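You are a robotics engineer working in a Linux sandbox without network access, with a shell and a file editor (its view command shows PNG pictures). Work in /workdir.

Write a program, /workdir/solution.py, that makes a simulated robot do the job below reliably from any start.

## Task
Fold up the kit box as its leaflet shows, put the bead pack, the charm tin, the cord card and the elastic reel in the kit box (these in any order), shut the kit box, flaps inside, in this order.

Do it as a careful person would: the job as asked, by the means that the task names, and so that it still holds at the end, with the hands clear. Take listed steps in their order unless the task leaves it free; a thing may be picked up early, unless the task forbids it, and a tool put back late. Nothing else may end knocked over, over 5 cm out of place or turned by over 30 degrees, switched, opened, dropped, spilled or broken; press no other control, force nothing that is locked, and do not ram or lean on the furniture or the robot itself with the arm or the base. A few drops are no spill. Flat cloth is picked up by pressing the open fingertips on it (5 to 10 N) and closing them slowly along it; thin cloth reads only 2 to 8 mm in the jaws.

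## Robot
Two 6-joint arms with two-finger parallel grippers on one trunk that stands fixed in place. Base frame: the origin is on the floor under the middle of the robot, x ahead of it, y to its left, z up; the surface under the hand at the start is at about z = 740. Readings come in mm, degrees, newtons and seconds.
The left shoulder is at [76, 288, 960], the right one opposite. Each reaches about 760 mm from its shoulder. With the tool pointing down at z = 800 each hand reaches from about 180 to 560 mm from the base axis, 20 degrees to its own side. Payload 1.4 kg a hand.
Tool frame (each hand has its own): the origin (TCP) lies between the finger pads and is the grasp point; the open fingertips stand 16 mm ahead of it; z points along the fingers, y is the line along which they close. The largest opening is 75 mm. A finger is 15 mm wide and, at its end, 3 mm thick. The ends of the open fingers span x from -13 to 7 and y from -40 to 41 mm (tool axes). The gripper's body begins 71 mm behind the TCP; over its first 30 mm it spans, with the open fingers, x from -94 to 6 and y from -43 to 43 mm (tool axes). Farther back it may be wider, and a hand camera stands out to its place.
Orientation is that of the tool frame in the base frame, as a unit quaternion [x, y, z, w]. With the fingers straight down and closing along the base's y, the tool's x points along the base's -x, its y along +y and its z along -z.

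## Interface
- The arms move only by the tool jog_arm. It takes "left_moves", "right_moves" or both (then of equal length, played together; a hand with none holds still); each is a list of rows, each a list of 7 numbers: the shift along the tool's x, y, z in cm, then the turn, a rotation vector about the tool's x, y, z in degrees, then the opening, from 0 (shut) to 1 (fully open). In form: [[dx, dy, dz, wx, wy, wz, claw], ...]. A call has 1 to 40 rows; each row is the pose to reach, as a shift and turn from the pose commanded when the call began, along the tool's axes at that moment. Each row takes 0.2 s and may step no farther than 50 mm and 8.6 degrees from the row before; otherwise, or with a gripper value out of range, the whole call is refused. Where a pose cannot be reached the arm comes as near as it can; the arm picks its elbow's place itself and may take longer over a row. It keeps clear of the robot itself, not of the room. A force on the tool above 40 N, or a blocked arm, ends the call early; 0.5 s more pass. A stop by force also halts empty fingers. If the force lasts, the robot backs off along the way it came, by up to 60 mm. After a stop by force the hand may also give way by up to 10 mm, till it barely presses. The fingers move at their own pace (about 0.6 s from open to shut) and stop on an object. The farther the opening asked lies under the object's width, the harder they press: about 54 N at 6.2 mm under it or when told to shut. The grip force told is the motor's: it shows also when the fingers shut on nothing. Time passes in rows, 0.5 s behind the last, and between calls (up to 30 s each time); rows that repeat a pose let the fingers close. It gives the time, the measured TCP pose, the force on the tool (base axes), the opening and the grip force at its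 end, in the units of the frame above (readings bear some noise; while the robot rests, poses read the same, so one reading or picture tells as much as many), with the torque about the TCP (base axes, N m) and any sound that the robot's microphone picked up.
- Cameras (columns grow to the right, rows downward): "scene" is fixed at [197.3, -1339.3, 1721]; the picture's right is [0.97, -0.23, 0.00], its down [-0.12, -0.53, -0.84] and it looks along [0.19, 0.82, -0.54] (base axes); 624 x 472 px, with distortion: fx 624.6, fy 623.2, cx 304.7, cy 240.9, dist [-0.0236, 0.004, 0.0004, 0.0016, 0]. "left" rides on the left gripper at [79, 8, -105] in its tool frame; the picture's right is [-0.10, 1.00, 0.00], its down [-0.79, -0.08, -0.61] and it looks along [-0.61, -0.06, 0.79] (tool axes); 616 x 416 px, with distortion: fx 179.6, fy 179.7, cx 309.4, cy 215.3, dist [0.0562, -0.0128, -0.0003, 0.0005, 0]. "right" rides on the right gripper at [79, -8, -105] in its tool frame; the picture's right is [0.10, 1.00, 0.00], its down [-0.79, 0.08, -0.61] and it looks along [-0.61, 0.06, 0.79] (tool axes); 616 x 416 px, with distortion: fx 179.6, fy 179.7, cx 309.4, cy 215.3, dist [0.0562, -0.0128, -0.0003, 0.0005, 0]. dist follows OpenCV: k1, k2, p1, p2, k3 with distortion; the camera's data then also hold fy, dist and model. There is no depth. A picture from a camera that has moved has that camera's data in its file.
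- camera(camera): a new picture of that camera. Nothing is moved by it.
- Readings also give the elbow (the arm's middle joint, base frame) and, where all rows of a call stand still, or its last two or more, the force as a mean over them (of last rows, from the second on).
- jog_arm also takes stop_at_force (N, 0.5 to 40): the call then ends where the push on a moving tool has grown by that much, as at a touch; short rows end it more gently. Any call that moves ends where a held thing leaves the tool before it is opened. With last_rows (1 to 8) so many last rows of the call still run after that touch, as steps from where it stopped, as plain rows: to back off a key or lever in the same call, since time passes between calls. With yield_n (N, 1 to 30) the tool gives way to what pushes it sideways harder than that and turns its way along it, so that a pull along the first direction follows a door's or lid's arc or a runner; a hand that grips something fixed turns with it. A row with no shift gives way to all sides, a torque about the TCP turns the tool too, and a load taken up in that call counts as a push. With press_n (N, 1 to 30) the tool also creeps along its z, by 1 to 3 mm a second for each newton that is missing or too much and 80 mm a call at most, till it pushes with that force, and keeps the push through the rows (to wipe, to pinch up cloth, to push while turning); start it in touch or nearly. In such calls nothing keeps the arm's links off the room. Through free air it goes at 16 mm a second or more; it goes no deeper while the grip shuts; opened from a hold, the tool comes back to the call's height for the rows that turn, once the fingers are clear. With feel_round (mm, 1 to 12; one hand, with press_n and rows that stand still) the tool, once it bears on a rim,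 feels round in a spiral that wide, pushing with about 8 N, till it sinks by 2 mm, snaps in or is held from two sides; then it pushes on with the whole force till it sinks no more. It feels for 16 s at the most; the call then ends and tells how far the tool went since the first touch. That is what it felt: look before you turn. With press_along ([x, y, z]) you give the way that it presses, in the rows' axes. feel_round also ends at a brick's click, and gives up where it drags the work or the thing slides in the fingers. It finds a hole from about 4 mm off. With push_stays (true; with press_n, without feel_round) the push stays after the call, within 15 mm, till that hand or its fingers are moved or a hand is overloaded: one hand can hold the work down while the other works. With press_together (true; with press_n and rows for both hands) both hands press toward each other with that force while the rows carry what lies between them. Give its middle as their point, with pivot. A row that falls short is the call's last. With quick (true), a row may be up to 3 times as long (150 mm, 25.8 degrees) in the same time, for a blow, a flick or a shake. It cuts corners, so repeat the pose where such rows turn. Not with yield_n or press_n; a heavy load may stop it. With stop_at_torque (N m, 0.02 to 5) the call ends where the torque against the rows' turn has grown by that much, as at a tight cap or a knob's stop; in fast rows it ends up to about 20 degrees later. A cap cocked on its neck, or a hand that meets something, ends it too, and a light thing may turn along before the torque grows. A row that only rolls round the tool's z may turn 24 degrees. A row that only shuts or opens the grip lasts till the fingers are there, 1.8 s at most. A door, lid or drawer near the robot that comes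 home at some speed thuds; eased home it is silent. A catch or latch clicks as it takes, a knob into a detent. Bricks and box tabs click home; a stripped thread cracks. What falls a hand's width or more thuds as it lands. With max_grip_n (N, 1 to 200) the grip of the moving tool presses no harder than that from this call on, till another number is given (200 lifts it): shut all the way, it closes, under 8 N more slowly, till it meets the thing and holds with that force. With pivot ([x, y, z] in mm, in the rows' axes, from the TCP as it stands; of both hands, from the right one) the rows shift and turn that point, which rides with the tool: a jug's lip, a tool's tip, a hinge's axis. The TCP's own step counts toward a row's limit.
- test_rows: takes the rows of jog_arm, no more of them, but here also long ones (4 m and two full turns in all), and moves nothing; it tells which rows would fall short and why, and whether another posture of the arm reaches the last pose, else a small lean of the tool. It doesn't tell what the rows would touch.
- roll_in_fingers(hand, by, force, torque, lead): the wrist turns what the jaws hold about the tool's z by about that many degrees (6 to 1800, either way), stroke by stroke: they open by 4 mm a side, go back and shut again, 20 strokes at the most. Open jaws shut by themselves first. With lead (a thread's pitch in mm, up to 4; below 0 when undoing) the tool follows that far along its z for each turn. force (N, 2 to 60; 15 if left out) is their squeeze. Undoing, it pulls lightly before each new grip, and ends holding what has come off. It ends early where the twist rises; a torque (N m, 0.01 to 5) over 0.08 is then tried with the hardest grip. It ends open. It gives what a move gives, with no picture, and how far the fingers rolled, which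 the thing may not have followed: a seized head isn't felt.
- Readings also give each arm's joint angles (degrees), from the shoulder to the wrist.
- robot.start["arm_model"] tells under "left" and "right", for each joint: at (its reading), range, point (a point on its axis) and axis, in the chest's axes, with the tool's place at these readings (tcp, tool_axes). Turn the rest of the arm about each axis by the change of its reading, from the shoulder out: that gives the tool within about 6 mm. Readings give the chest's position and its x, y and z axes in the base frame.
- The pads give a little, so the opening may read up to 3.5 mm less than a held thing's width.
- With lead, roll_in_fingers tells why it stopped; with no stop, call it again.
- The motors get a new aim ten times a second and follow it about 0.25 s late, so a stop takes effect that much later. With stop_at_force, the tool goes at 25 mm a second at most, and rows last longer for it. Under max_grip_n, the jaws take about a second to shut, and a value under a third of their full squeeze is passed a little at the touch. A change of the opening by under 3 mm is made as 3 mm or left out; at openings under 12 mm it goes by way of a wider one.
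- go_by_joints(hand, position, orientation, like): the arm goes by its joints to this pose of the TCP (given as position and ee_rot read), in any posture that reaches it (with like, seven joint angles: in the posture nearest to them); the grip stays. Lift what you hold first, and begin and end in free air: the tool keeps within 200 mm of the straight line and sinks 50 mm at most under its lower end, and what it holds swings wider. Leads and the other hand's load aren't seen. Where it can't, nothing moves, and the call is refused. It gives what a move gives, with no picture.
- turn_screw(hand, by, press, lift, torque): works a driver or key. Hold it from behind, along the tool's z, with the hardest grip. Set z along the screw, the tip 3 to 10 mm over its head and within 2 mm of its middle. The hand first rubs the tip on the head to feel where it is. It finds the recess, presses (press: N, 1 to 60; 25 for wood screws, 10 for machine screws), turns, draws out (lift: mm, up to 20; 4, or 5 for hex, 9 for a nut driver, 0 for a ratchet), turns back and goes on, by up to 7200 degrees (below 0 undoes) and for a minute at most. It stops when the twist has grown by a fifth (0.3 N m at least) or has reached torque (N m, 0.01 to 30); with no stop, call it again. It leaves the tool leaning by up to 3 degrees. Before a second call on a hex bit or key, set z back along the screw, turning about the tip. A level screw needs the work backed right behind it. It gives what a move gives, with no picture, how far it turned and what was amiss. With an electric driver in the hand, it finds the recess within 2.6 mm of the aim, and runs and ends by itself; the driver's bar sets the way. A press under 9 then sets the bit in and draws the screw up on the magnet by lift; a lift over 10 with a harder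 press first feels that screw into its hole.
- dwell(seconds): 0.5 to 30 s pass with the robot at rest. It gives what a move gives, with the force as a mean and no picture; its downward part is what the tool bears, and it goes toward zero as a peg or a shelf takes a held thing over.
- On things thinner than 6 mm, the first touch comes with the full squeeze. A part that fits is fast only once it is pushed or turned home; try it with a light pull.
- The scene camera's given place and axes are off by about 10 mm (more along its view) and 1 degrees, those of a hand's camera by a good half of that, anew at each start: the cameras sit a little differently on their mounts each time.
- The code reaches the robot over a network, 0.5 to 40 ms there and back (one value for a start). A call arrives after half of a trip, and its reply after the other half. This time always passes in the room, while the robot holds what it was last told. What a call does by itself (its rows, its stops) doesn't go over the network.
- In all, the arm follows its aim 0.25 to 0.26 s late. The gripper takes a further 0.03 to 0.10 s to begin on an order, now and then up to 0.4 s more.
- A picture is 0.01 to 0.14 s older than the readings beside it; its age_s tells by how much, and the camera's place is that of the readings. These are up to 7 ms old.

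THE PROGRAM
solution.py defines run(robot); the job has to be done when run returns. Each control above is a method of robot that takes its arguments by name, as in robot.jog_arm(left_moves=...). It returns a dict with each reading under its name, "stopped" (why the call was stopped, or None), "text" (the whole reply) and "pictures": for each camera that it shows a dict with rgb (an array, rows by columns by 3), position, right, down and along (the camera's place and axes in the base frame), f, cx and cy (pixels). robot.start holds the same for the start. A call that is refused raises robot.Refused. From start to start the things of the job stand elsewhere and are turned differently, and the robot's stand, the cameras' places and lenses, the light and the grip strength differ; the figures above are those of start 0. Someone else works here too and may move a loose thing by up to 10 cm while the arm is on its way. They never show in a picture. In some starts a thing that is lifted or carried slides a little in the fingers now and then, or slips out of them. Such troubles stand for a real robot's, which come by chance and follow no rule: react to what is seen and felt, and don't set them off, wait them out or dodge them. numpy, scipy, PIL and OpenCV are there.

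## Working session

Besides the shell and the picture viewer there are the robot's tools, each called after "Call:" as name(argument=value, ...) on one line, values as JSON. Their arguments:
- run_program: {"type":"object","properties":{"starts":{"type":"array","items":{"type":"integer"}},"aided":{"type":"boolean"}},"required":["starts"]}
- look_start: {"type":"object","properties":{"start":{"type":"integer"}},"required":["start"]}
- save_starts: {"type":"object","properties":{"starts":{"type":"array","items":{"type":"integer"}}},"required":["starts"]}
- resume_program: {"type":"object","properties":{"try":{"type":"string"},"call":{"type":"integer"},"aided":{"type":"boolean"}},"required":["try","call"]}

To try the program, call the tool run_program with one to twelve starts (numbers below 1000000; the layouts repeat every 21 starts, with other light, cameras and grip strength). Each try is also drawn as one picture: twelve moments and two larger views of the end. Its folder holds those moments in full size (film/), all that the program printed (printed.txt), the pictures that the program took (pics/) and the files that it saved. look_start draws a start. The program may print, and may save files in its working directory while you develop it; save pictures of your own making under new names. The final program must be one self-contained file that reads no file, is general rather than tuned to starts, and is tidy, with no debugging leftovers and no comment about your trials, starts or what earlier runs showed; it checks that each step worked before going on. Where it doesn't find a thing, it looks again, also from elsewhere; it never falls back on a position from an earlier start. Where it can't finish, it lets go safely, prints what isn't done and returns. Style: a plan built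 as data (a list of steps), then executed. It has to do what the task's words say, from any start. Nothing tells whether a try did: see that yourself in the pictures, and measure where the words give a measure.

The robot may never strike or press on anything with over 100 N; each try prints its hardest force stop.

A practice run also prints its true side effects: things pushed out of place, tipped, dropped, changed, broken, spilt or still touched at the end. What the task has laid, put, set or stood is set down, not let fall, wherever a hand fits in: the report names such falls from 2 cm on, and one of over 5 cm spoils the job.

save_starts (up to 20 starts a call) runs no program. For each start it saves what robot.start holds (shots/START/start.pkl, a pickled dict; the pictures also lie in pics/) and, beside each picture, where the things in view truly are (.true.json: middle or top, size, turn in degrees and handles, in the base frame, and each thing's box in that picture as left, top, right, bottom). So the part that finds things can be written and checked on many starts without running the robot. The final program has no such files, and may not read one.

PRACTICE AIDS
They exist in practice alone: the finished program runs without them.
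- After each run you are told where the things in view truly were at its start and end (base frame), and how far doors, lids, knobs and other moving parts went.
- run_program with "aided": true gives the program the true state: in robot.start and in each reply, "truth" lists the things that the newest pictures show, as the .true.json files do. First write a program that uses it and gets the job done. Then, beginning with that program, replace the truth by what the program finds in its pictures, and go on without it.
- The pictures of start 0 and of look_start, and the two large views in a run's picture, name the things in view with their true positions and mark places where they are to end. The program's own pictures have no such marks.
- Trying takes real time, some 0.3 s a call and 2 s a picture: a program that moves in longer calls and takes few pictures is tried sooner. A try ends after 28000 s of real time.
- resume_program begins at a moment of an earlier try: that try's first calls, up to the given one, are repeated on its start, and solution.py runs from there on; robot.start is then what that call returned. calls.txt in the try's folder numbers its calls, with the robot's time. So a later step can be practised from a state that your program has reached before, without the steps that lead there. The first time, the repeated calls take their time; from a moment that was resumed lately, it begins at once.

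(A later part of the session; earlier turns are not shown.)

```bash
cd /workdir/dev; cat lib1.py rig2.py rig3.py model.py
```

```text
import numpy as np, cv2, time, pickle
from scipy.spatial.transform import Rotation as Rot
np.set_printoptions(precision=1,suppress=True,linewidth=200)
def unit(v):
    v=np.asarray(v,float); return v/np.linalg.norm(v)
def rv(axis,deg): return Rot.from_rotvec(unit(axis)*np.radians(deg)).as_matrix()
def pose(R,p):
    T=np.eye(4);T[:3,:3]=R;T[:3,3]=p;return T
def inv(T): return pose(T[:3,:3].T,-T[:3,:3].T@T[:3,3])
def frame(z,x):
    z=unit(z);x=np.asarray(x,float);x=unit(x-z*(x@z));return np.column_stack([x,np.cross(z,x),z])
def rotvec(R): return np.degrees(Rot.from_matrix(R).as_rotvec())
def between(A,B,s): return pose(A[:3,:3]@Rot.from_rotvec(np.radians(rotvec(A[:3,:3].T@B[:3,:3]))*s).as_matrix(),A[:3,3]*(1-s)+B[:3,3]*s)
def read(r,h): return pose(Rot.from_quat(r[h+'_ee_rot']).as_matrix(),r[h+'_position'])
class Rig:
    def __init__(s,robot):
        s.robot=robot;s.r=robot.start;s.cmd={h:read(s.r,h) for h in('left','right')};s.claw={h:s.r[h+'_finger_gap']/75 for h in s.cmd}
        s.claw={h:min(1,c) for h,c in s.claw.items()}
    def at(s,h): return read(s.r,h)
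    def go(s,mm=30,deg=7,hold=0,claw={},opt={},**goals):
        n=1
        for h,T in goals.items():
            D=inv(s.cmd[h])@T
            n=max(n,int(np.ceil(max(np.linalg.norm(D[:3,3])/mm,np.linalg.norm(rotvec(D[:3,:3]))/deg))))
        P={h:[between(s.cmd[h],T,min(1,(i+1)/n)) for i in range(n+hold)] for h,T in goals.items()}
        s.claw.update(claw)
        return s.play(P,opt)
    def play(s,P,opt={}):
        n=len(next(iter(P.values())))
        for a in range(0,n,40):
            kw={}
            for h,L in P.items():
                I=inv(s.cmd[h]);rows=[]
                for T in L[a:a+40]:
                    D=I@T;rows.append([*map(float,D[:3,3]/10),*map(float,rotvec(D[:3,:3])),float(s.claw[h])])
                kw[h+'_moves']=rows;s.cmd[h]=L[a:a+40][-1]
            s.r=s.robot.jog_arm(**kw,**opt)
            if s.r['stopped']: print('STOPPED',s.r['stopped']);break
        return s.r
    def show(s,h):
        T=s.at(h);C=s.cmd[h]
        print(h,'t',s.r['clock'],'pos',T[:3,3],'err',T[:3,3]-C[:3,3],'rot err',rotvec(T[:3,:3]@C[:3,:3].T),'F',s.r[h+'_wrist_force'],'q',s.r[h+'_joint angles'])
BASE={'left':np.array([60.,300.,960.]),'right':np.array([60.,-300.,960.])}
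SIGN={'left':-1.,'right':1.}
L0,L1,L2,BEND,L3,TOOLX,TOOLZ=20.,264.,252.2,13.76,74.,44.,166.3
LIM=np.array([[-148,173],[-88,118],[2,175],[-88,88],[2,178],[-118,118]],float)
def Rx(a): c,s=np.cos(np.radians(a)),np.sin(np.radians(a));return np.array([[1,0,0],[0,c,-s],[0,s,c]])
def Ry(a): c,s=np.cos(np.radians(a)),np.sin(np.radians(a));return np.array([[c,0,s],[0,1,0],[-s,0,c]])
def Rz(a): c,s=np.cos(np.radians(a)),np.sin(np.radians(a));return np.array([[c,-s,0],[s,c,0],[0,0,1]])
def chain(h,q):
    s=SIGN[h];R=Rz(s*q[0]);p2=BASE[h]+R[:,0]*L0
    p3=p2+(R@Ry(q[1]))[:,2]*L1;p4=p3+(R@Ry(q[1]+q[2]-BEND))[:,2]*L2
    R4=R@Ry(q[1]+q[2]+q[3]);w=p4+R4[:,2]*L3
    R5=R4@Rx(s*(q[4]-90));R6=R5@Rz(s*q[5])
    T=pose(R6,w+R6@[TOOLX,0,TOOLZ])
    return T,np.array([BASE[h],p2,p3,p4,w,w]),np.array([[0,0,s],R[:,1],R[:,1],R[:,1],s*R4[:,0],s*R5[:,2]])
def fk(h,q): return chain(h,q)[0]
def ik(h,T):
    s=SIGN[h];w=T[:3,3]-T[:3,:3]@[TOOLX,0,TOOLZ]-BASE[h]
    hd=np.degrees(np.arctan2(w[1],w[0]));M=Rz(-hd)@T[:3,:3];z=M[:,2]
    yaw=-np.degrees(np.arcsin(np.clip(z[1],-1,1)));pit=np.degrees(np.arctan2(z[0],z[2]))%360
    N=(Ry(pit)@Rx(yaw)).T@M;roll=np.degrees(np.arctan2(N[1,0],N[0,0]))
    r=np.hypot(w[0],w[1])-L0-L3*np.sin(np.radians(pit));u=w[2]-L3*np.cos(np.radians(pit));d=np.hypot(r,u)
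    c=(d*d-L1*L1-L2*L2)/(2*L1*L2)
    e=np.degrees(np.arccos(c)) if abs(c)<=1 else -(d-L1-L2)
    q2=np.degrees(np.arctan2(r,u)-np.arctan2(L2*np.sin(np.radians(max(e,0))),L1+L2*np.cos(np.radians(max(e,0)))))
    q3=e+BEND
    return np.array([s*hd,q2,q3,pit-q2-q3,90+s*yaw,s*roll])
def slack(h,T):
    q=ik(h,T);m=np.minimum(q-LIM[:,0],LIM[:,1]-q);m[2]=min(m[2],q[2]-BEND-12);return m.min()
def joints(r,h): return np.delete(r[h+'_joint angles'],2)
CAL={'left':([-0.2,-0.3,1.6,0.9,1.7,1.0],[11.1,-4.9,1.7]),'right':([1.0,0.6,-0.5,5.2,1.4,2.3],[23.8,-4.9,-2.5])}
BAND=np.array([.22,.8,.55,.4,.5,.35]);KP=np.array([80,80,80,40,10,10.])
HANDS=('left','right')
def hand(tip,z,x,y=0,xo=0):
    R=frame(z,x);return pose(R,np.asarray(tip,float)-R@[xo,y,15.5])
class Rig2:
    def __init__(s,robot):
        s.robot=robot;s.r=robot.start;s.cmd={h:read(s.r,h) for h in HANDS};s.claw={h:min(1,s.r[h+'_finger_gap']/75) for h in HANDS}
        s.B=pose(Rz(-93),[462,67,740]);s.aim={h:s.true(h) for h in HANDS};s.lean={h:np.zeros(6) for h in HANDS};s.F={h:np.zeros(3) for h in HANDS};s.ang={};s.off={h:np.zeros(6) for h in HANDS}
        s.see()
    def bad(s,h,q):
        if not getattr(s.robot,'dry',0): raise Exception(f'unreachable {h} {q}')
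        print('  UNREACHABLE',h,q)
    def see(s):
        for t in s.r.get('truth',[]):
            if 'now' in t: s.ang[t['name'][8:]]=t['now']
            if t['name']=='kit box': s.box=t
            s.things={**getattr(s,'things',{}),t['name']:t}
    def q(s,h): return ik(h,read(s.r,h))
    def true(s,h):
        T=fk(h,s.q(h)+CAL[h][0]);T[:3,3]+=CAL[h][1];return T
    def toq(s,h,T):
        T=T.copy();T[:3,3]-=CAL[h][1];return ik(h,T)-CAL[h][0]
    def ff(s,h,q,F):
        T,P,A=chain(h,q);tip=(T@[0,0,15,1])[:3];return np.degrees((np.cross((tip-P)/1000,F)*A).sum(1)/KP)
    def go(s,mm=30,deg=6,claw={},F={},opt={},hold=0,**goals):
        """goals: box-frame poses or lists; F: force the hand exerts, box frame"""
        goals={h:[s.B@T for T in (G if isinstance(G,list) else [G])] for h,G in goals.items()};m=max(map(len,goals.values()))
        goals={h:[s.aim[h]]+G+G[-1:]*(m-len(G)) for h,G in goals.items()};P={h:[] for h in goals}
        for k in range(m):
            n=1
            for h,G in goals.items():
                D=inv(G[k])@G[k+1];n=max(n,int(np.ceil(max(np.linalg.norm(D[:3,3])/mm,np.linalg.norm(rotvec(D[:3,:3]))/deg))))
            for h,G in goals.items(): P[h]+=[between(G[k],G[k+1],(i+1)/n) for i in range(n)]
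        Q={};n=len(P[h]);at=lambda k,i:P[k][i] if k in P else s.aim[k]
        d=min((gap_between(at('left',i),at('right',i)) for i in range(n)),key=lambda t:t[0])
        if d[0]<5: print('  HANDS CLOSE',d)
        for k in P:
            b=np.array([balls(k,T) for T in P[k]]);near=(b[:,:11,0]-b[:,:11,3]).min();low=(b[:,:11,2]-b[:,:11,3]).min()-740
            if near<185 or low<26: print('  BODY',k,'x',round(near),'z',round(low))
        for h in P:
            P[h]+=P[h][-1:]*hold;prev=s.toq(h,s.aim[h]);Q[h]=[];F1=s.B[:3,:3]@F.get(h,np.zeros(3))
            for i,T in enumerate(P[h]):
                q=s.toq(h,T);sl=np.minimum(q-LIM[:,0],LIM[:,1]-q);sl[2]=q[2]-BEND-8
                if sl.min()<0: s.bad(h,q)
                s.lean[h]=np.clip(s.lean[h]+(q-prev)/.25,-1,1);prev=q;w=min(1,(i+1)/2)
                Q[h].append(q+s.lean[h]*BAND+s.ff(h,q,F1*w+s.F[h]*(1-w)))
            s.aim[h]=P[h][-1];s.F[h]=F1
        s.claw.update(claw);return s.play(Q,opt)
    def play(s,Q,opt={}):
        s.qc=getattr(s,'qc',{});P={h:[fk(h,q) for q in L] for h,L in Q.items()};prev=dict(s.cmd);R={h:[] for h in P}
        for i in range(len(next(iter(P.values())))):
            n=1
            for h in P:
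                D=inv(prev[h])@P[h][i];n=max(n,int(np.ceil(max(np.linalg.norm(D[:3,3])/48,np.linalg.norm(rotvec(D[:3,:3]))/8.4))))
            for h in P: R[h]+=[between(prev[h],P[h][i],(k+1)/n) for k in range(n)];prev[h]=P[h][i];s.qc[h]=Q[h][-1]
        a=0
        while a<len(R[h]):
            kw={}
            for h,L in R.items():
                I=inv(s.cmd[h]);kw[h+'_moves']=[[*map(float,(I@T)[:3,3]/10),*map(float,rotvec((I@T)[:3,:3])),float(s.claw[h])] for T in L[a:a+40]];s.cmd[h]=L[a:a+40][-1]
            s.r=s.robot.jog_arm(**kw,**opt);s.see()
            extra=[l for l in s.r['text'].split('\n') if not l.startswith(('left_','right_','chest','clock','left joints','right joints'))]
            if extra: print('  !!',extra)
            m=[l for l in extra if 'left the tool' in l]
            if m:
                for h in R: s.cmd[h]=read(s.r,h)
                k=int(m[0].split('row ')[1].split()[0]);a0=a;a=min(a+max(k-2,0),len(R[h])-1)
                for h in R:
                    D=inv(s.cmd[h])@R[h][a];R[h][a:a]=[between(s.cmd[h],R[h][a],f) for f in(.25,.5,.75)]
                continue
            if s.r['stopped'] or any('short' in l for l in extra):
                for h in R: s.cmd[h]=read(s.r,h);s.aim[h]=s.true(h);s.F[h]=np.zeros(3)
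                break
            a+=40
        return s.r
    def settle(s,*hs,n=2):
        for _ in range(n):
            Q={}
            for h in hs:
                t=s.toq(h,s.aim[h]);e=t-s.q(h);d=s.qc[h]-s.q(h);same=(e*d>0)&(abs(d)>BAND*.5)
                Q[h]=[np.where(abs(e)<.08,s.qc[h],np.where(same,s.qc[h]+e,t+np.sign(e)*BAND*.9))]
            s.play(Q)
    def show(s,tag,*hs):
        o=f'{tag} t{s.r["clock"]:.0f}'
        for h in hs:
            T=inv(s.B)@s.true(h);A=inv(s.B)@s.aim[h];tp=lambda T:(T@[0,0,15.5,1])[:3]
            o+=f' {h[0]} tip {tp(T)} e {tp(T)-tp(A)} F {s.B[:3,:3].T@s.r[h+"_wrist_force"]} g {s.r[h+"_finger_gap"]:.0f}'
        ab=lambda k:''.join(w[0] for w in k.split())
        b=s.box;print(o,'|',' '.join(f'{ab(k)}={v:.0f}' for k,v in s.ang.items() if abs(v)>.9),'|',(inv(s.B)@[*b['centre'],1])[:3],b['yaw'],b['tilt'] or '')
    def pic(s,*cs):
        for c in cs: r=s.robot.camera(camera=c);k=s.r;s.r=r;s.see();s.r=k
def lean(deg,az):
    "tool z pointing down, the hand leaning toward azimuth az (box frame)"
    return Rz(az)@[-np.sin(np.radians(deg)),0,-np.cos(np.radians(deg))]
X=[0,-1,0]
def tipof(T): return (T@[0,0,15.5,1])[:3]
class Rig3(Rig2):
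    def tip(s,h): return tipof(inv(s.B)@s.true(h))
    def force(s,h):
        "force the hand exerts, from the joints' deflection (box frame)"
        q=s.q(h);T,P,A=chain(h,q);J=np.cross(A,(tipof(T)-P)/1000);tau=np.radians(s.qc[h]-q-s.lean[h]*BAND)*KP
        W=1/(np.radians(BAND)*KP)
        return s.B[:3,:3].T@np.linalg.lstsq(J*W[:,None],tau*W,rcond=None)[0]
    def rebox(s):
        b=s.box;s.B=pose(Rz(b['yaw']),[*b['centre'][:2],740])
    def hold(s,h,x,y,F=18,l=35,az=None):
        az=(180 if h=='left' else 0) if az is None else az
        H=lambda z:hand([x,y,z],lean(l,az),X)
        s.go(**{h:[H(70),H(10)]},claw={h:0});s.go(**{h:H(2)},F={h:[0,0,-F]},mm=5)
    def up(s,h,z=90):
        T=inv(s.B)@s.true(h);s.aim[h]=s.true(h);T[2,3]+=z-tipof(T)[2];s.go(**{h:T})
    def arc(s,h,o,u,w,R,r,a0,a1,f0,fmax,step=18,tag='',pad=3):
        "push a panel about the hinge through o; u its direction at 0, w at 90 degrees"
        o,u,w=map(np.array,(o,u,w));d=lambda a:u*np.cos(np.radians(a))+w*np.sin(np.radians(a));a=a0;f=f0;stall=0
        for i in range(20):
            b=min(a+step,a1);n=d(b+90)
            s.go(**{h:hand(o+r*d(b)-pad*n,R[:,2],R[:,0])},F={h:f*n},mm=7)
            p=s.tip(h)+pad*n-o;c=np.degrees(np.arctan2(p@w,p@u));c=c+360 if c<-90 else c
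            fe=s.force(h)@d(c+90)
            print(f'{tag} aim{b:.0f} got{c:.0f} r{np.hypot(p@w,p@u):.0f} f{f:.1f} fe{fe:.1f}',s.angs())
            stall=stall+1 if c<a+4 and f>=fmax else 0
            f=np.clip(f+(b-c)*np.pi/180*r*.25+.4,0,fmax);a=c
            if a>a1-3 or stall: break
        return a
    def __init__(s,robot):
        super().__init__(robot);s.log={};s.qc={h:s.q(h) for h in HANDS}
        if STATE: s.__dict__.update(pickle.loads(STATE));s.see()
    def play(s,Q,opt={}):
        r=super().play(Q,opt)
        s.log[r['clock']]=pickle.dumps({k:v for k,v in s.__dict__.items() if k not in('robot','r','log')});pickle.dump(s.log,open('state.pkl','wb'));return r
    def mark(s,tag): s.show('== '+tag)
    def wait(s,t):
        s.r=s.robot.dwell(seconds=t);s.see()
    def angs(s): return ' '.join(f"{''.join(w[0] for w in k.split())}={v:.0f}" for k,v in s.ang.items() if abs(v)>.9)
def about(p,R): return pose(np.eye(3),p)@pose(R,[0,0,0])@pose(np.eye(3),-np.array(p))
cs=lambda a:(np.cos(np.radians(a)),np.sin(np.radians(a)))
def mirror(pts): return pts+[(-x,y) for x,y in pts[::-1]]
PANELS={'floor':(None,None,None,mirror([(96.5,-64),(96.5,64)])),
 'front wall':('floor',(0,-64),(0,-1),mirror([(96.5,-107),(96.5,-64)])),
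 'wall top':('front wall',(0,-107),(0,-1),mirror([(93.5,-114),(93.5,-107)])),
 'inner wall':('wall top',(0,-114),(0,-1),mirror([(90.9,-154.8),(93.5,-114)])),
 'back wall':('floor',(0,64),(0,1),mirror([(96,64),(96,107)])),
 'lid':('back wall',(0,107),(0,1),mirror([(92,107),(92,225)])),
 'flap':('lid',(0,225),(0,1),mirror([(86.9,225),(74.5,260)]))}
for h,s in(('left',-1),('right',1)):
    m=lambda pts:[(s*x,y) for x,y in pts[::s]]
    PANELS[h+' side']=('floor',(s*96.5,0),(s,0),m([(96.5,-61),(139.6,-61),(139.6,61),(96.5,61)]))
    PANELS[h+' front ear']=(h+' side',(0,-61),(0,-1),m([(99,-116.3),(127.8,-116.3),(137.8,-96.2),(137.8,-61),(99,-61)]))
    PANELS[h+' back ear']=(h+' side',(0,61),(0,1),m([(99,61),(137.4,61),(137.4,93.7),(127,113.8),(99,113.8)]))
    PANELS[h+' lid wing']=('lid',(s*92,0),(s,0),m([(92,114),(99.2,116.6),(113.4,129.9),(126.1,152.9),(126.1,206.2),(92,218.7)]))
def placed(name,ang):
    parent,o,u,_=PANELS[name]
    if parent is None: return np.eye(4)
    return placed(parent,ang)@about([*o,1.5],rv([u[1],-u[0],0],ang.get(name,0)))
def balls(h,T):
    "spheres that cover hand, camera and forearm"
    L=[(x,y,-86,22) for x in(-76,-44,-12) for y in(-25,25)]+[(-44,0,z,33) for z in(-120,-145)]+[(80,-8*SIGN[h],-116,24),(45,0,-125,10),(15,0,-125,10),(-20,0,-50,22),(-50,0,-58,20),(-8,0,-18,14),(0,0,8,7)]
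    L=np.array(L,float);P=chain(h,ik(h,T))[1]
    return np.vstack([np.c_[L[:,:3]@T[:3,:3].T+T[:3,3],L[:,3]],[[*P[4],40],[*P[3],42]],[[*(P[3]+(P[2]-P[3])*f),38] for f in(.25,.5,.75)]])
def gap_between(L,R):
    a,b=balls('left',L),balls('right',R);D=np.linalg.norm(a[:,None,:3]-b[None,:,:3],axis=2)-a[:,3,None]-b[None,:,3]
    return D.min(),np.unravel_index(D.argmin(),D.shape)
def hand_points(h,gap):
    P=[]
    for z in np.arange(16,-72,-7.):
        for x in np.linspace(7,-13-.93*(16-z),2+int((16-z)/9)+1):
            for s in(-1,1): P+=[(x,s*gap/2,z,0),(x,s*min(gap/2+3+.23*(16-z),max(43,gap/2+12)),z,0)]
    P+=[(x,y,z,0) for x in np.linspace(-94,6,9) for y in np.linspace(-43,43,8) for z in(-71,-101)]
    P+=[(-44,0,z,33) for z in(-120,-145,-170)]+[(80,-8*SIGN[h],-116,24),(45,0,-125,10),(15,0,-125,10)]
    return np.array(P,float)
def clearance(h,T,gap,ang,skip=()):
    "least distance of the hand at T (box frame) to the panels"
    P=hand_points(h,gap);best=(99,'')
    for name,(_,_,_,poly) in PANELS.items():
        if name in skip: continue
        K=inv(placed(name,ang))@T;Q=P[:,:3]@K[:3,:3].T+K[:3,3];V=np.array(poly,float);E=np.roll(V,-1,0)-V
        if abs(Q[:,2]).min()>60: continue
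        D=Q[:,None,:2]-V;t=np.clip((D*E).sum(2)/(E*E).sum(1),0,1);d=np.linalg.norm(D-t[...,None]*E,axis=2).min(1)
        c=E[:,0]*D[...,1]-E[:,1]*D[...,0];d[(c>=0).all(1)|(c<=0).all(1)]=0
        d=np.hypot(d,Q[:,2]-1.5)-P[:,3]-1.5;i=d.argmin();best=min(best,(round(d[i]),name+str(P[i,:3].round())))
    return best
```

```bash
cd /workdir/dev; cat ops.py mk.py dry.py
```

```text
def drag(g,h,goal,at=(0,0),N=6,b=90,l=0,az=0):
    "slide the box to goal (x,y,yaw) under the open fingertips; b: blade direction in box frame"
    g.pic(h);g.rebox();B0=g.B;B1=pose(Rz(goal[2]),[*goal[:2],740]);x=-Rz(b)[:,0]
    H=lambda z:hand([*at,z],lean(l,az),x)
    g.go(**{h:[H(80),H(10)]},claw={h:1});g.go(**{h:H(2)},F={h:[0,0,-N]},mm=5)
    D=inv(B0)@B1;v=(D@H(2)-H(2))[:3,3];v=v/max(np.linalg.norm(v),10)*.55*N
    g.go(**{h:[inv(B0)@between(B0,B1,f)@H(2) for f in np.linspace(0,1,6)[1:]]},F={h:v+[0,0,-N]},mm=8,deg=3,hold=2)
    g.show('dragged',h);g.go(**{h:inv(g.B)@g.true(h)},F={h:[0,0,-2]});g.up(h,70);g.pic(h);g.rebox();print('goal',goal,'got',g.box['centre'],g.box['yaw'])
def front_ear(g,h,s):
    def P(a,dz=0,r=42,z=27,side=84,e=-1,l=10):
        c,n=cs(side);d=np.array([-s*cs(a)[1],e*cs(a)[0],0]);O=np.array([s*(96.5+35*c),e*61,z+dz])
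        for b in range(int(a),200,2):
            x=-np.array([-s*cs(b)[1],e*cs(b)[0],0]);T=hand(O+r*d,-x*cs(l)[1]+[0,0,-cs(l)[0]],x)
            if abs(g.toq(h,g.B@T)[5])<115: return T
    g.go(**{h:P(-5,60)},claw={h:.55});g.go(**{h:P(-5)});g.show('over',h)
    g.go(**{h:P(10)},claw={h:.3});g.go(**{h:P(30)},claw={h:.08},hold=3);g.show('fork',h)
    g.go(**{h:[P(b) for b in np.arange(40,171,10)]},mm=10,deg=8,hold=2);g.show('ear',h)
    g.go(**{h:[P(b) for b in(160,140,120,100,90)]},deg=8);g.show('back',h);g.go(**{h:P(90,50)});g.mark('front ear')
def back_ear(g,h,s):
    c,n=cs(g.ang[h+' side']);u=np.array([0,1,0]);w=np.array([-s,0,0])
    def P(a,r=40,dz=0):
        z=np.interp(a,[25,90],[13,30]);O=np.array([s*(96.5+z*c),61,z+dz]);b=np.interp(a,[0,150],[40,90])
        return hand(O+r*(u*cs(a)[0]+w*cs(a)[1]),lean(22,90-s*90),[-s*cs(b)[0],-cs(b)[1],0])
    g.go(**{h:[P(-45,45,60),P(-45,45)]},claw={h:0})
    for a0,a in((-20,25),(25,80),(80,140),(140,165)):
        g.go(**{h:[P(b) for b in np.linspace(a0,a,6)[1:]]},mm=10,F={h:1.2*(w*cs(a)[0]-u*cs(a)[1])});g.show(f'ear{a}',h)
    g.go(**{h:[P(140),P(115),P(90),P(70),P(70,40,50)]},mm=15);g.mark('back ear')
XF=[-1,0,0]
def side_grip(s,y=15,x=96.5,z=20,b=X): return hand([s*x,y,z],[0,0,-1],b)
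def carry(g,h,T,goal,n=8):
    B0=g.B;B1=pose(Rz(goal[2]),[*goal[:2],740]);up=pose(np.eye(3),[0,0,2])
    g.go(**{h:[inv(B0)@between(B0,B1,f)@up@T for f in np.linspace(0,1,n+1)[1:]]},mm=15,deg=5);g.B=B1;g.go(**{h:T})
def front_path(a,phi,r=24):
    "contact point and its push direction for wall angle a, inner wall turned phi"
    d=lambda t:np.array([0,-cs(t)[0],cs(t)[1]]);n=d(a+phi+90)
    return np.array([35,-64,1.5])+43*d(a)+7*d(a+phi/2)+r*d(a+phi)-3*n,n
def follow(g,h,T):
    "box frame from the hand that grips it at T (box frame)"
    M=g.true(h)@inv(T);yaw=np.degrees(np.arctan2(M[1,0],M[0,0]));p=tipof(g.true(h))-Rz(yaw)@tipof(T)
    g.B=pose(Rz(yaw),[p[0],p[1],740])
def trace(g,h,path,s0,s1,step,f,fmax,holder=None,grip=None,N=18,tag=''):
    "path(s)->(contact point, push direction, hand pose, gap)"
    s=s0;stall=0;T0=None
    for i in range(40):
        b=min(s+step,s1);p,n,T,gap=path(b);n=unit(n+path(s)[1]);kw={h:T};F={h:f*n}
        if holder: kw[holder]=inv(g.B)@g.aim[holder];F[holder]=np.array([-f*n[0]*.5,-f*n[1]*.5,-N])
        g.go(**kw,F=F,claw={h:gap/75},mm=6)
        if holder: follow(g,holder,grip)
        q=(inv(g.B)@g.true(h)@inv(T)@[*p,1])[:3];S=np.arange(s-20,b+25,1.);D=[np.linalg.norm(path(t)[0]-q) for t in S];c=S[np.argmin(D)]
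        print(f'{tag} aim{b:.0f} got{c:.0f} off{q-path(c)[0]} f{f:.1f} g{g.r[h+"_finger_gap"]:.0f}',' '.join(f"{k[0]}{k.split()[-1][0]}={g.ang[k]:.0f}" for k in g.watch),(inv(g.B)@[*g.box['centre'],1])[:3])
        stall=stall+1 if c<s+step/4 and f>=fmax else 0
        f=np.clip(f+(p-q)@n*.25+.2,0,fmax);s=c
        if s>s1-4 or stall>1: break
    return s
def front_path(s,x=10,pitch=15):
    a=min(s,90);phi=s-a;r=np.interp(a,[10,70],[24,31])
    d=lambda t:np.array([0,-cs(t)[0],cs(t)[1]]);n=d(a+phi+90)
    p=np.array([x,-64,1.5])+43*d(a)+7*d(a+phi/2)+r*d(a+phi)-np.interp(a,[10,55],[15,3])*n
    l=np.interp(s,[50,90,135,180,225],[50,35,30,15,0]);gap=max(0,min((phi-10)*1.2,(p[1]-1.5+67.5)/cs(l)[0]+max(0,90-phi)*.5));gap*=gap>12
    R=Ry(-pitch*np.clip((s-50)/80,0,1))@frame(lean(l,270),XF)
    return p,n,hand(p,R[:,2],R[:,0],y=gap/2+1.5,xo=4),gap
def wing_tool(s,a,blade,p,r,y=186,nut=False,side=0):
    w=np.array([s*cs(a)[0],0,cs(a)[1]]);Y=np.array([0,1.,0]);O=np.array([92*s,y,1.5]);out=-w if nut else w
    return hand(O+r*w+side*np.array([-s*cs(a)[1],0,cs(a)[0]]),-(Y*cs(p)[0]+out*cs(p)[1]),-blade*(out*cs(p)[0]-Y*cs(p)[1]))
def truebox(g):
    "true pose of the tray (from the hinge axes), in the rig's frame"
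    t={k['name']:k for k in g.things.values()};c=np.array(t['kit box']['centre'])
    x=unit(t['kit box back wall']['axis']);y=np.array(t['kit box back wall']['pivot'])-np.array(t['kit box front wall']['pivot']);y=unit(y-x*(x@y))
    R=np.c_[x,y,np.cross(x,y)];return inv(g.B)@pose(R,c-R[:,2]*1.5)
CREASE={'right lid wing':([92,186,1.5],[1,0,0],[0,1,0]),'left lid wing':([-92,186,1.5],[-1,0,0],[0,1,0]),'flap':([0,225,1.5],[0,1,0],[1,0,0])}
def fold_tool(name,a,blade,p,r,nut=False,back=0):
    O,u,e=map(np.array,CREASE[name]);w=u*cs(a)[0]+[0,0,cs(a)[1]];out=-w if nut else w;z=-(e*cs(p)[0]+out*cs(p)[1])
    return hand(O+r*w-back*z,z,-blade*(out*cs(p)[0]-e*cs(p)[1]))
BOXPTS=np.array([[x,y,z,1] for x in(-98,98) for y in(-65.5,64) for z in(0,46)]+[[x,219,0,1] for x in(-92,92)]+[[-75,260,0,1],[75,260,0,1]]).T
def place(x,y,yaw,t=0,r=0,z=4):
    M=pose(Rz(yaw)@Rx(t)@Ry(r),[0,0,0])@pose(np.eye(3),[0,60,0]);M[:3,3]+=[x,y,740+z-(M@BOXPTS)[2].min()];return M
class Held:
    "the right hand holds the front wall; the left hand's poses are given in the box's frame"
    def __init__(s,g,G,at,ang): s.g=g;s.G=G;s.at=np.array(at,float);s.ang=ang;s.E=np.eye(4);s.L=inv(place(*at))@g.B@inv(g.B)@g.aim['left']
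    def go(s,Ls,at=None,gap=None,tag='',skip=(),**k):
        g=s.g;Ls=Ls if isinstance(Ls,list) else [Ls];n=1 if at is None else 4;at=s.at if at is None else np.array(at,float);K=[s.L]+Ls;A=[];B=[];worst=(99,'');sl=np.full(6,99.)
        gap=g.claw['left']*75 if gap is None else gap
        for i in range(len(Ls)):
            for j in range(1,n+1):
                f=(i+j/n)/len(Ls);M=inv(g.B)@place(*(s.at*(1-f)+at*f));A.append(M@s.E@between(K[i],K[i+1],j/n));B.append(M@s.G)
                q=ik('left',g.B@A[-1]);m=np.minimum(q-LIM[:,0],LIM[:,1]-q);m[2]=q[2]-BEND-15;sl=np.minimum(sl,m)
            if DRY:
                for f in(.25,.5,.75,1): worst=min(worst,clearance('left',between(K[i],K[i+1],f),gap,s.ang,skip))
        g.go(left=A,**({} if n==1 else dict(right=B)),claw=dict(left=gap/75),**k);s.at=at;s.L=Ls[-1]
        if DRY: print(f'   {tag} slack q{sl.argmin()+1} {sl.min():.0f} clear',worst)
        elif tag:
            D=inv(truebox(g))@inv(g.B)@g.true('left');print(tag,'t',g.r['clock'],'tip err',tipof(D)-tipof(s.L),'g',round(g.r['left_finger_gap']),' '.join(a for a in g.angs().split() if a.split('=')[0] in('bw','l','lf','rlw','llw')))
    def jump(s,L,tag=''):
        g=s.g;M=place(*s.at);a=ik('left',g.aim['left']);b=ik('left',M@L);n=int(abs(b-a).max()/8)+2;P=[fk('left',a+(b-a)*(i+1)/n) for i in range(n)]
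        if DRY: print('   jump',tag,min(clearance('left',inv(M)@T,g.claw['left']*75,s.ang) for T in P))
        g.go(left=[inv(g.B)@T for T in P],deg=8,mm=45);s.L=L
    def put(s,at):
        g=s.g;at=np.array(at,float);P=[place(*(s.at*(1-f)+at*f)) for f in np.linspace(0,1,7)[1:]]
        if DRY: print('   put',min(clearance('left',inv(M)@g.aim['left'],g.claw['left']*75,s.ang) for M in P))
        g.go(right=[inv(g.B)@M@s.G for M in P],mm=15,deg=4);s.at=at;s.L=inv(P[-1])@g.aim['left']
    def fix(s):
        g=s.g;s.E=np.eye(4)
        if not DRY: g.pic('left');s.E=inv(place(*s.at))@g.B@truebox(g);print('fix',s.E[:3,3],rotvec(s.E[:3,:3]))
    def park(s): s.jump(inv(place(*s.at))@hand([400,380,980],lean(30,140),XF),'park')
DRY=False
def fold_flat(H,name,at,fork,nut,at2=None,at3=None,top=135):
    F=lambda a,r=22,back=0:fold_tool(name,a,*fork,r,back=back);N=lambda a,r=32,back=0,out=0:fold_tool(name,(180+a)/2,*nut,r*cs((180-a)/2)[0]-out,True,back);g=H.g
    far=(50,55) if 'left' in name else (35,85) if 'right' in name else (35,35)
    g.claw['left']=.8;H.put(at);H.jump(F(15,75,60) if 'left' in name else F(15,55,30),'near '+name);H.go(F(15,55,30));g.pic('left');H.go([F(15,45),F(15)],tag='over',mm=12);H.go(F(15),gap=0,hold=3,tag='pinched',skip=[name])
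    H.go([F(a) for a in np.linspace(15,top,9)[1:]],at2,hold=2,mm=10,tag='folded',skip=[name]);H.go([F(a) for a in np.linspace(top,top-62,5)[1:]],tag='back',skip=[name]);a=H.ang[name]=top-64
    H.go(F(a),gap=22,hold=1);H.go(F(a,*far),tag='off',mm=15)
    if at3: H.park();H.put(at3)
    H.jump(N(a,back=92,out=10),'round') if 'right' in name else 0;H.jump(N(a,back=65,out=20),'round');g.claw['left']=1;H.go(H.L,hold=2);g.pic('left');H.go([N(a,out=10),N(a)],tag='astride',mm=12)
    for b in(95,120,145,165,180): H.ang[name]=b;H.go(N(b),gap=72*cs((180-b)/2)[1]+3*(b<180),hold=1,tag=f'squeeze{b}',skip=[name,'lid','flap'])
    H.go(N(180),gap=20,hold=1,skip=[name]);H.ang[name]=100;H.go(N(180,out=35,back=60),mm=12,tag='free',skip=[name]);g.pic('left');H.park()
"mk.py exp.py [run-number call]: build an experiment, with the rig's state at that call of an earlier run"
import sys,glob,pickle
src=''.join(open(f'/workdir/dev/{f}').read() for f in('lib1.py','rig2.py','rig3.py','model.py','ops.py',sys.argv[1]))
st=None
if len(sys.argv)>2:
    d=glob.glob(f'/workdir/runs/{int(sys.argv[2]):03d}_*')[0]
    t=float([l for l in open(d+'/calls.txt') if l.split()[0]==sys.argv[3]][0].split()[1])
    S=pickle.load(open(d+'/state.pkl','rb'));k=min(S,key=lambda c:abs(c-t));print('state at',k,'for',t,d);st=S[k]
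open('/workdir/solution.py','w').write(src+f'\nSTATE={st!r}\n')
"dry run of solution.py with a robot that only echoes its commands"
import runpy,pickle,os,numpy as np
os.chdir('/tmp');M=runpy.run_path('/workdir/solution.py');pose,Rot=M['pose'],M['Rot']
class Fake:
    dry=1
    def __init__(s):
        st=pickle.loads(M['STATE']);s.T=dict(st['cmd']);s.gap={h:st['claw'][h]*75 for h in s.T};s.t=0;s.start=s.rep()
    def rep(s):
        r=dict(stopped=None,text='clock',clock=s.t)
        for h,T in s.T.items(): r.update({h+'_position':T[:3,3],h+'_ee_rot':Rot.from_matrix(T[:3,:3]).as_quat(),h+'_finger_gap':s.gap[h],h+'_wrist_force':np.zeros(3),h+'_grasp_force':0})
        return r
    def jog_arm(s,**k):
        for h in s.T:
            if h+'_moves' in k: w=np.array(k[h+'_moves'][-1]);s.T[h]=s.T[h]@pose(Rot.from_rotvec(np.radians(w[3:6])).as_matrix(),w[:3]*10);s.gap[h]=w[6]*75
        s.t+=1;return s.rep()
    def camera(s,**k): return s.rep()
    dwell=camera
M['Rig2'].show=lambda s,tag,*h:print(tag)
M['run'].__globals__['DRY']=True;M['run'](Fake())
```

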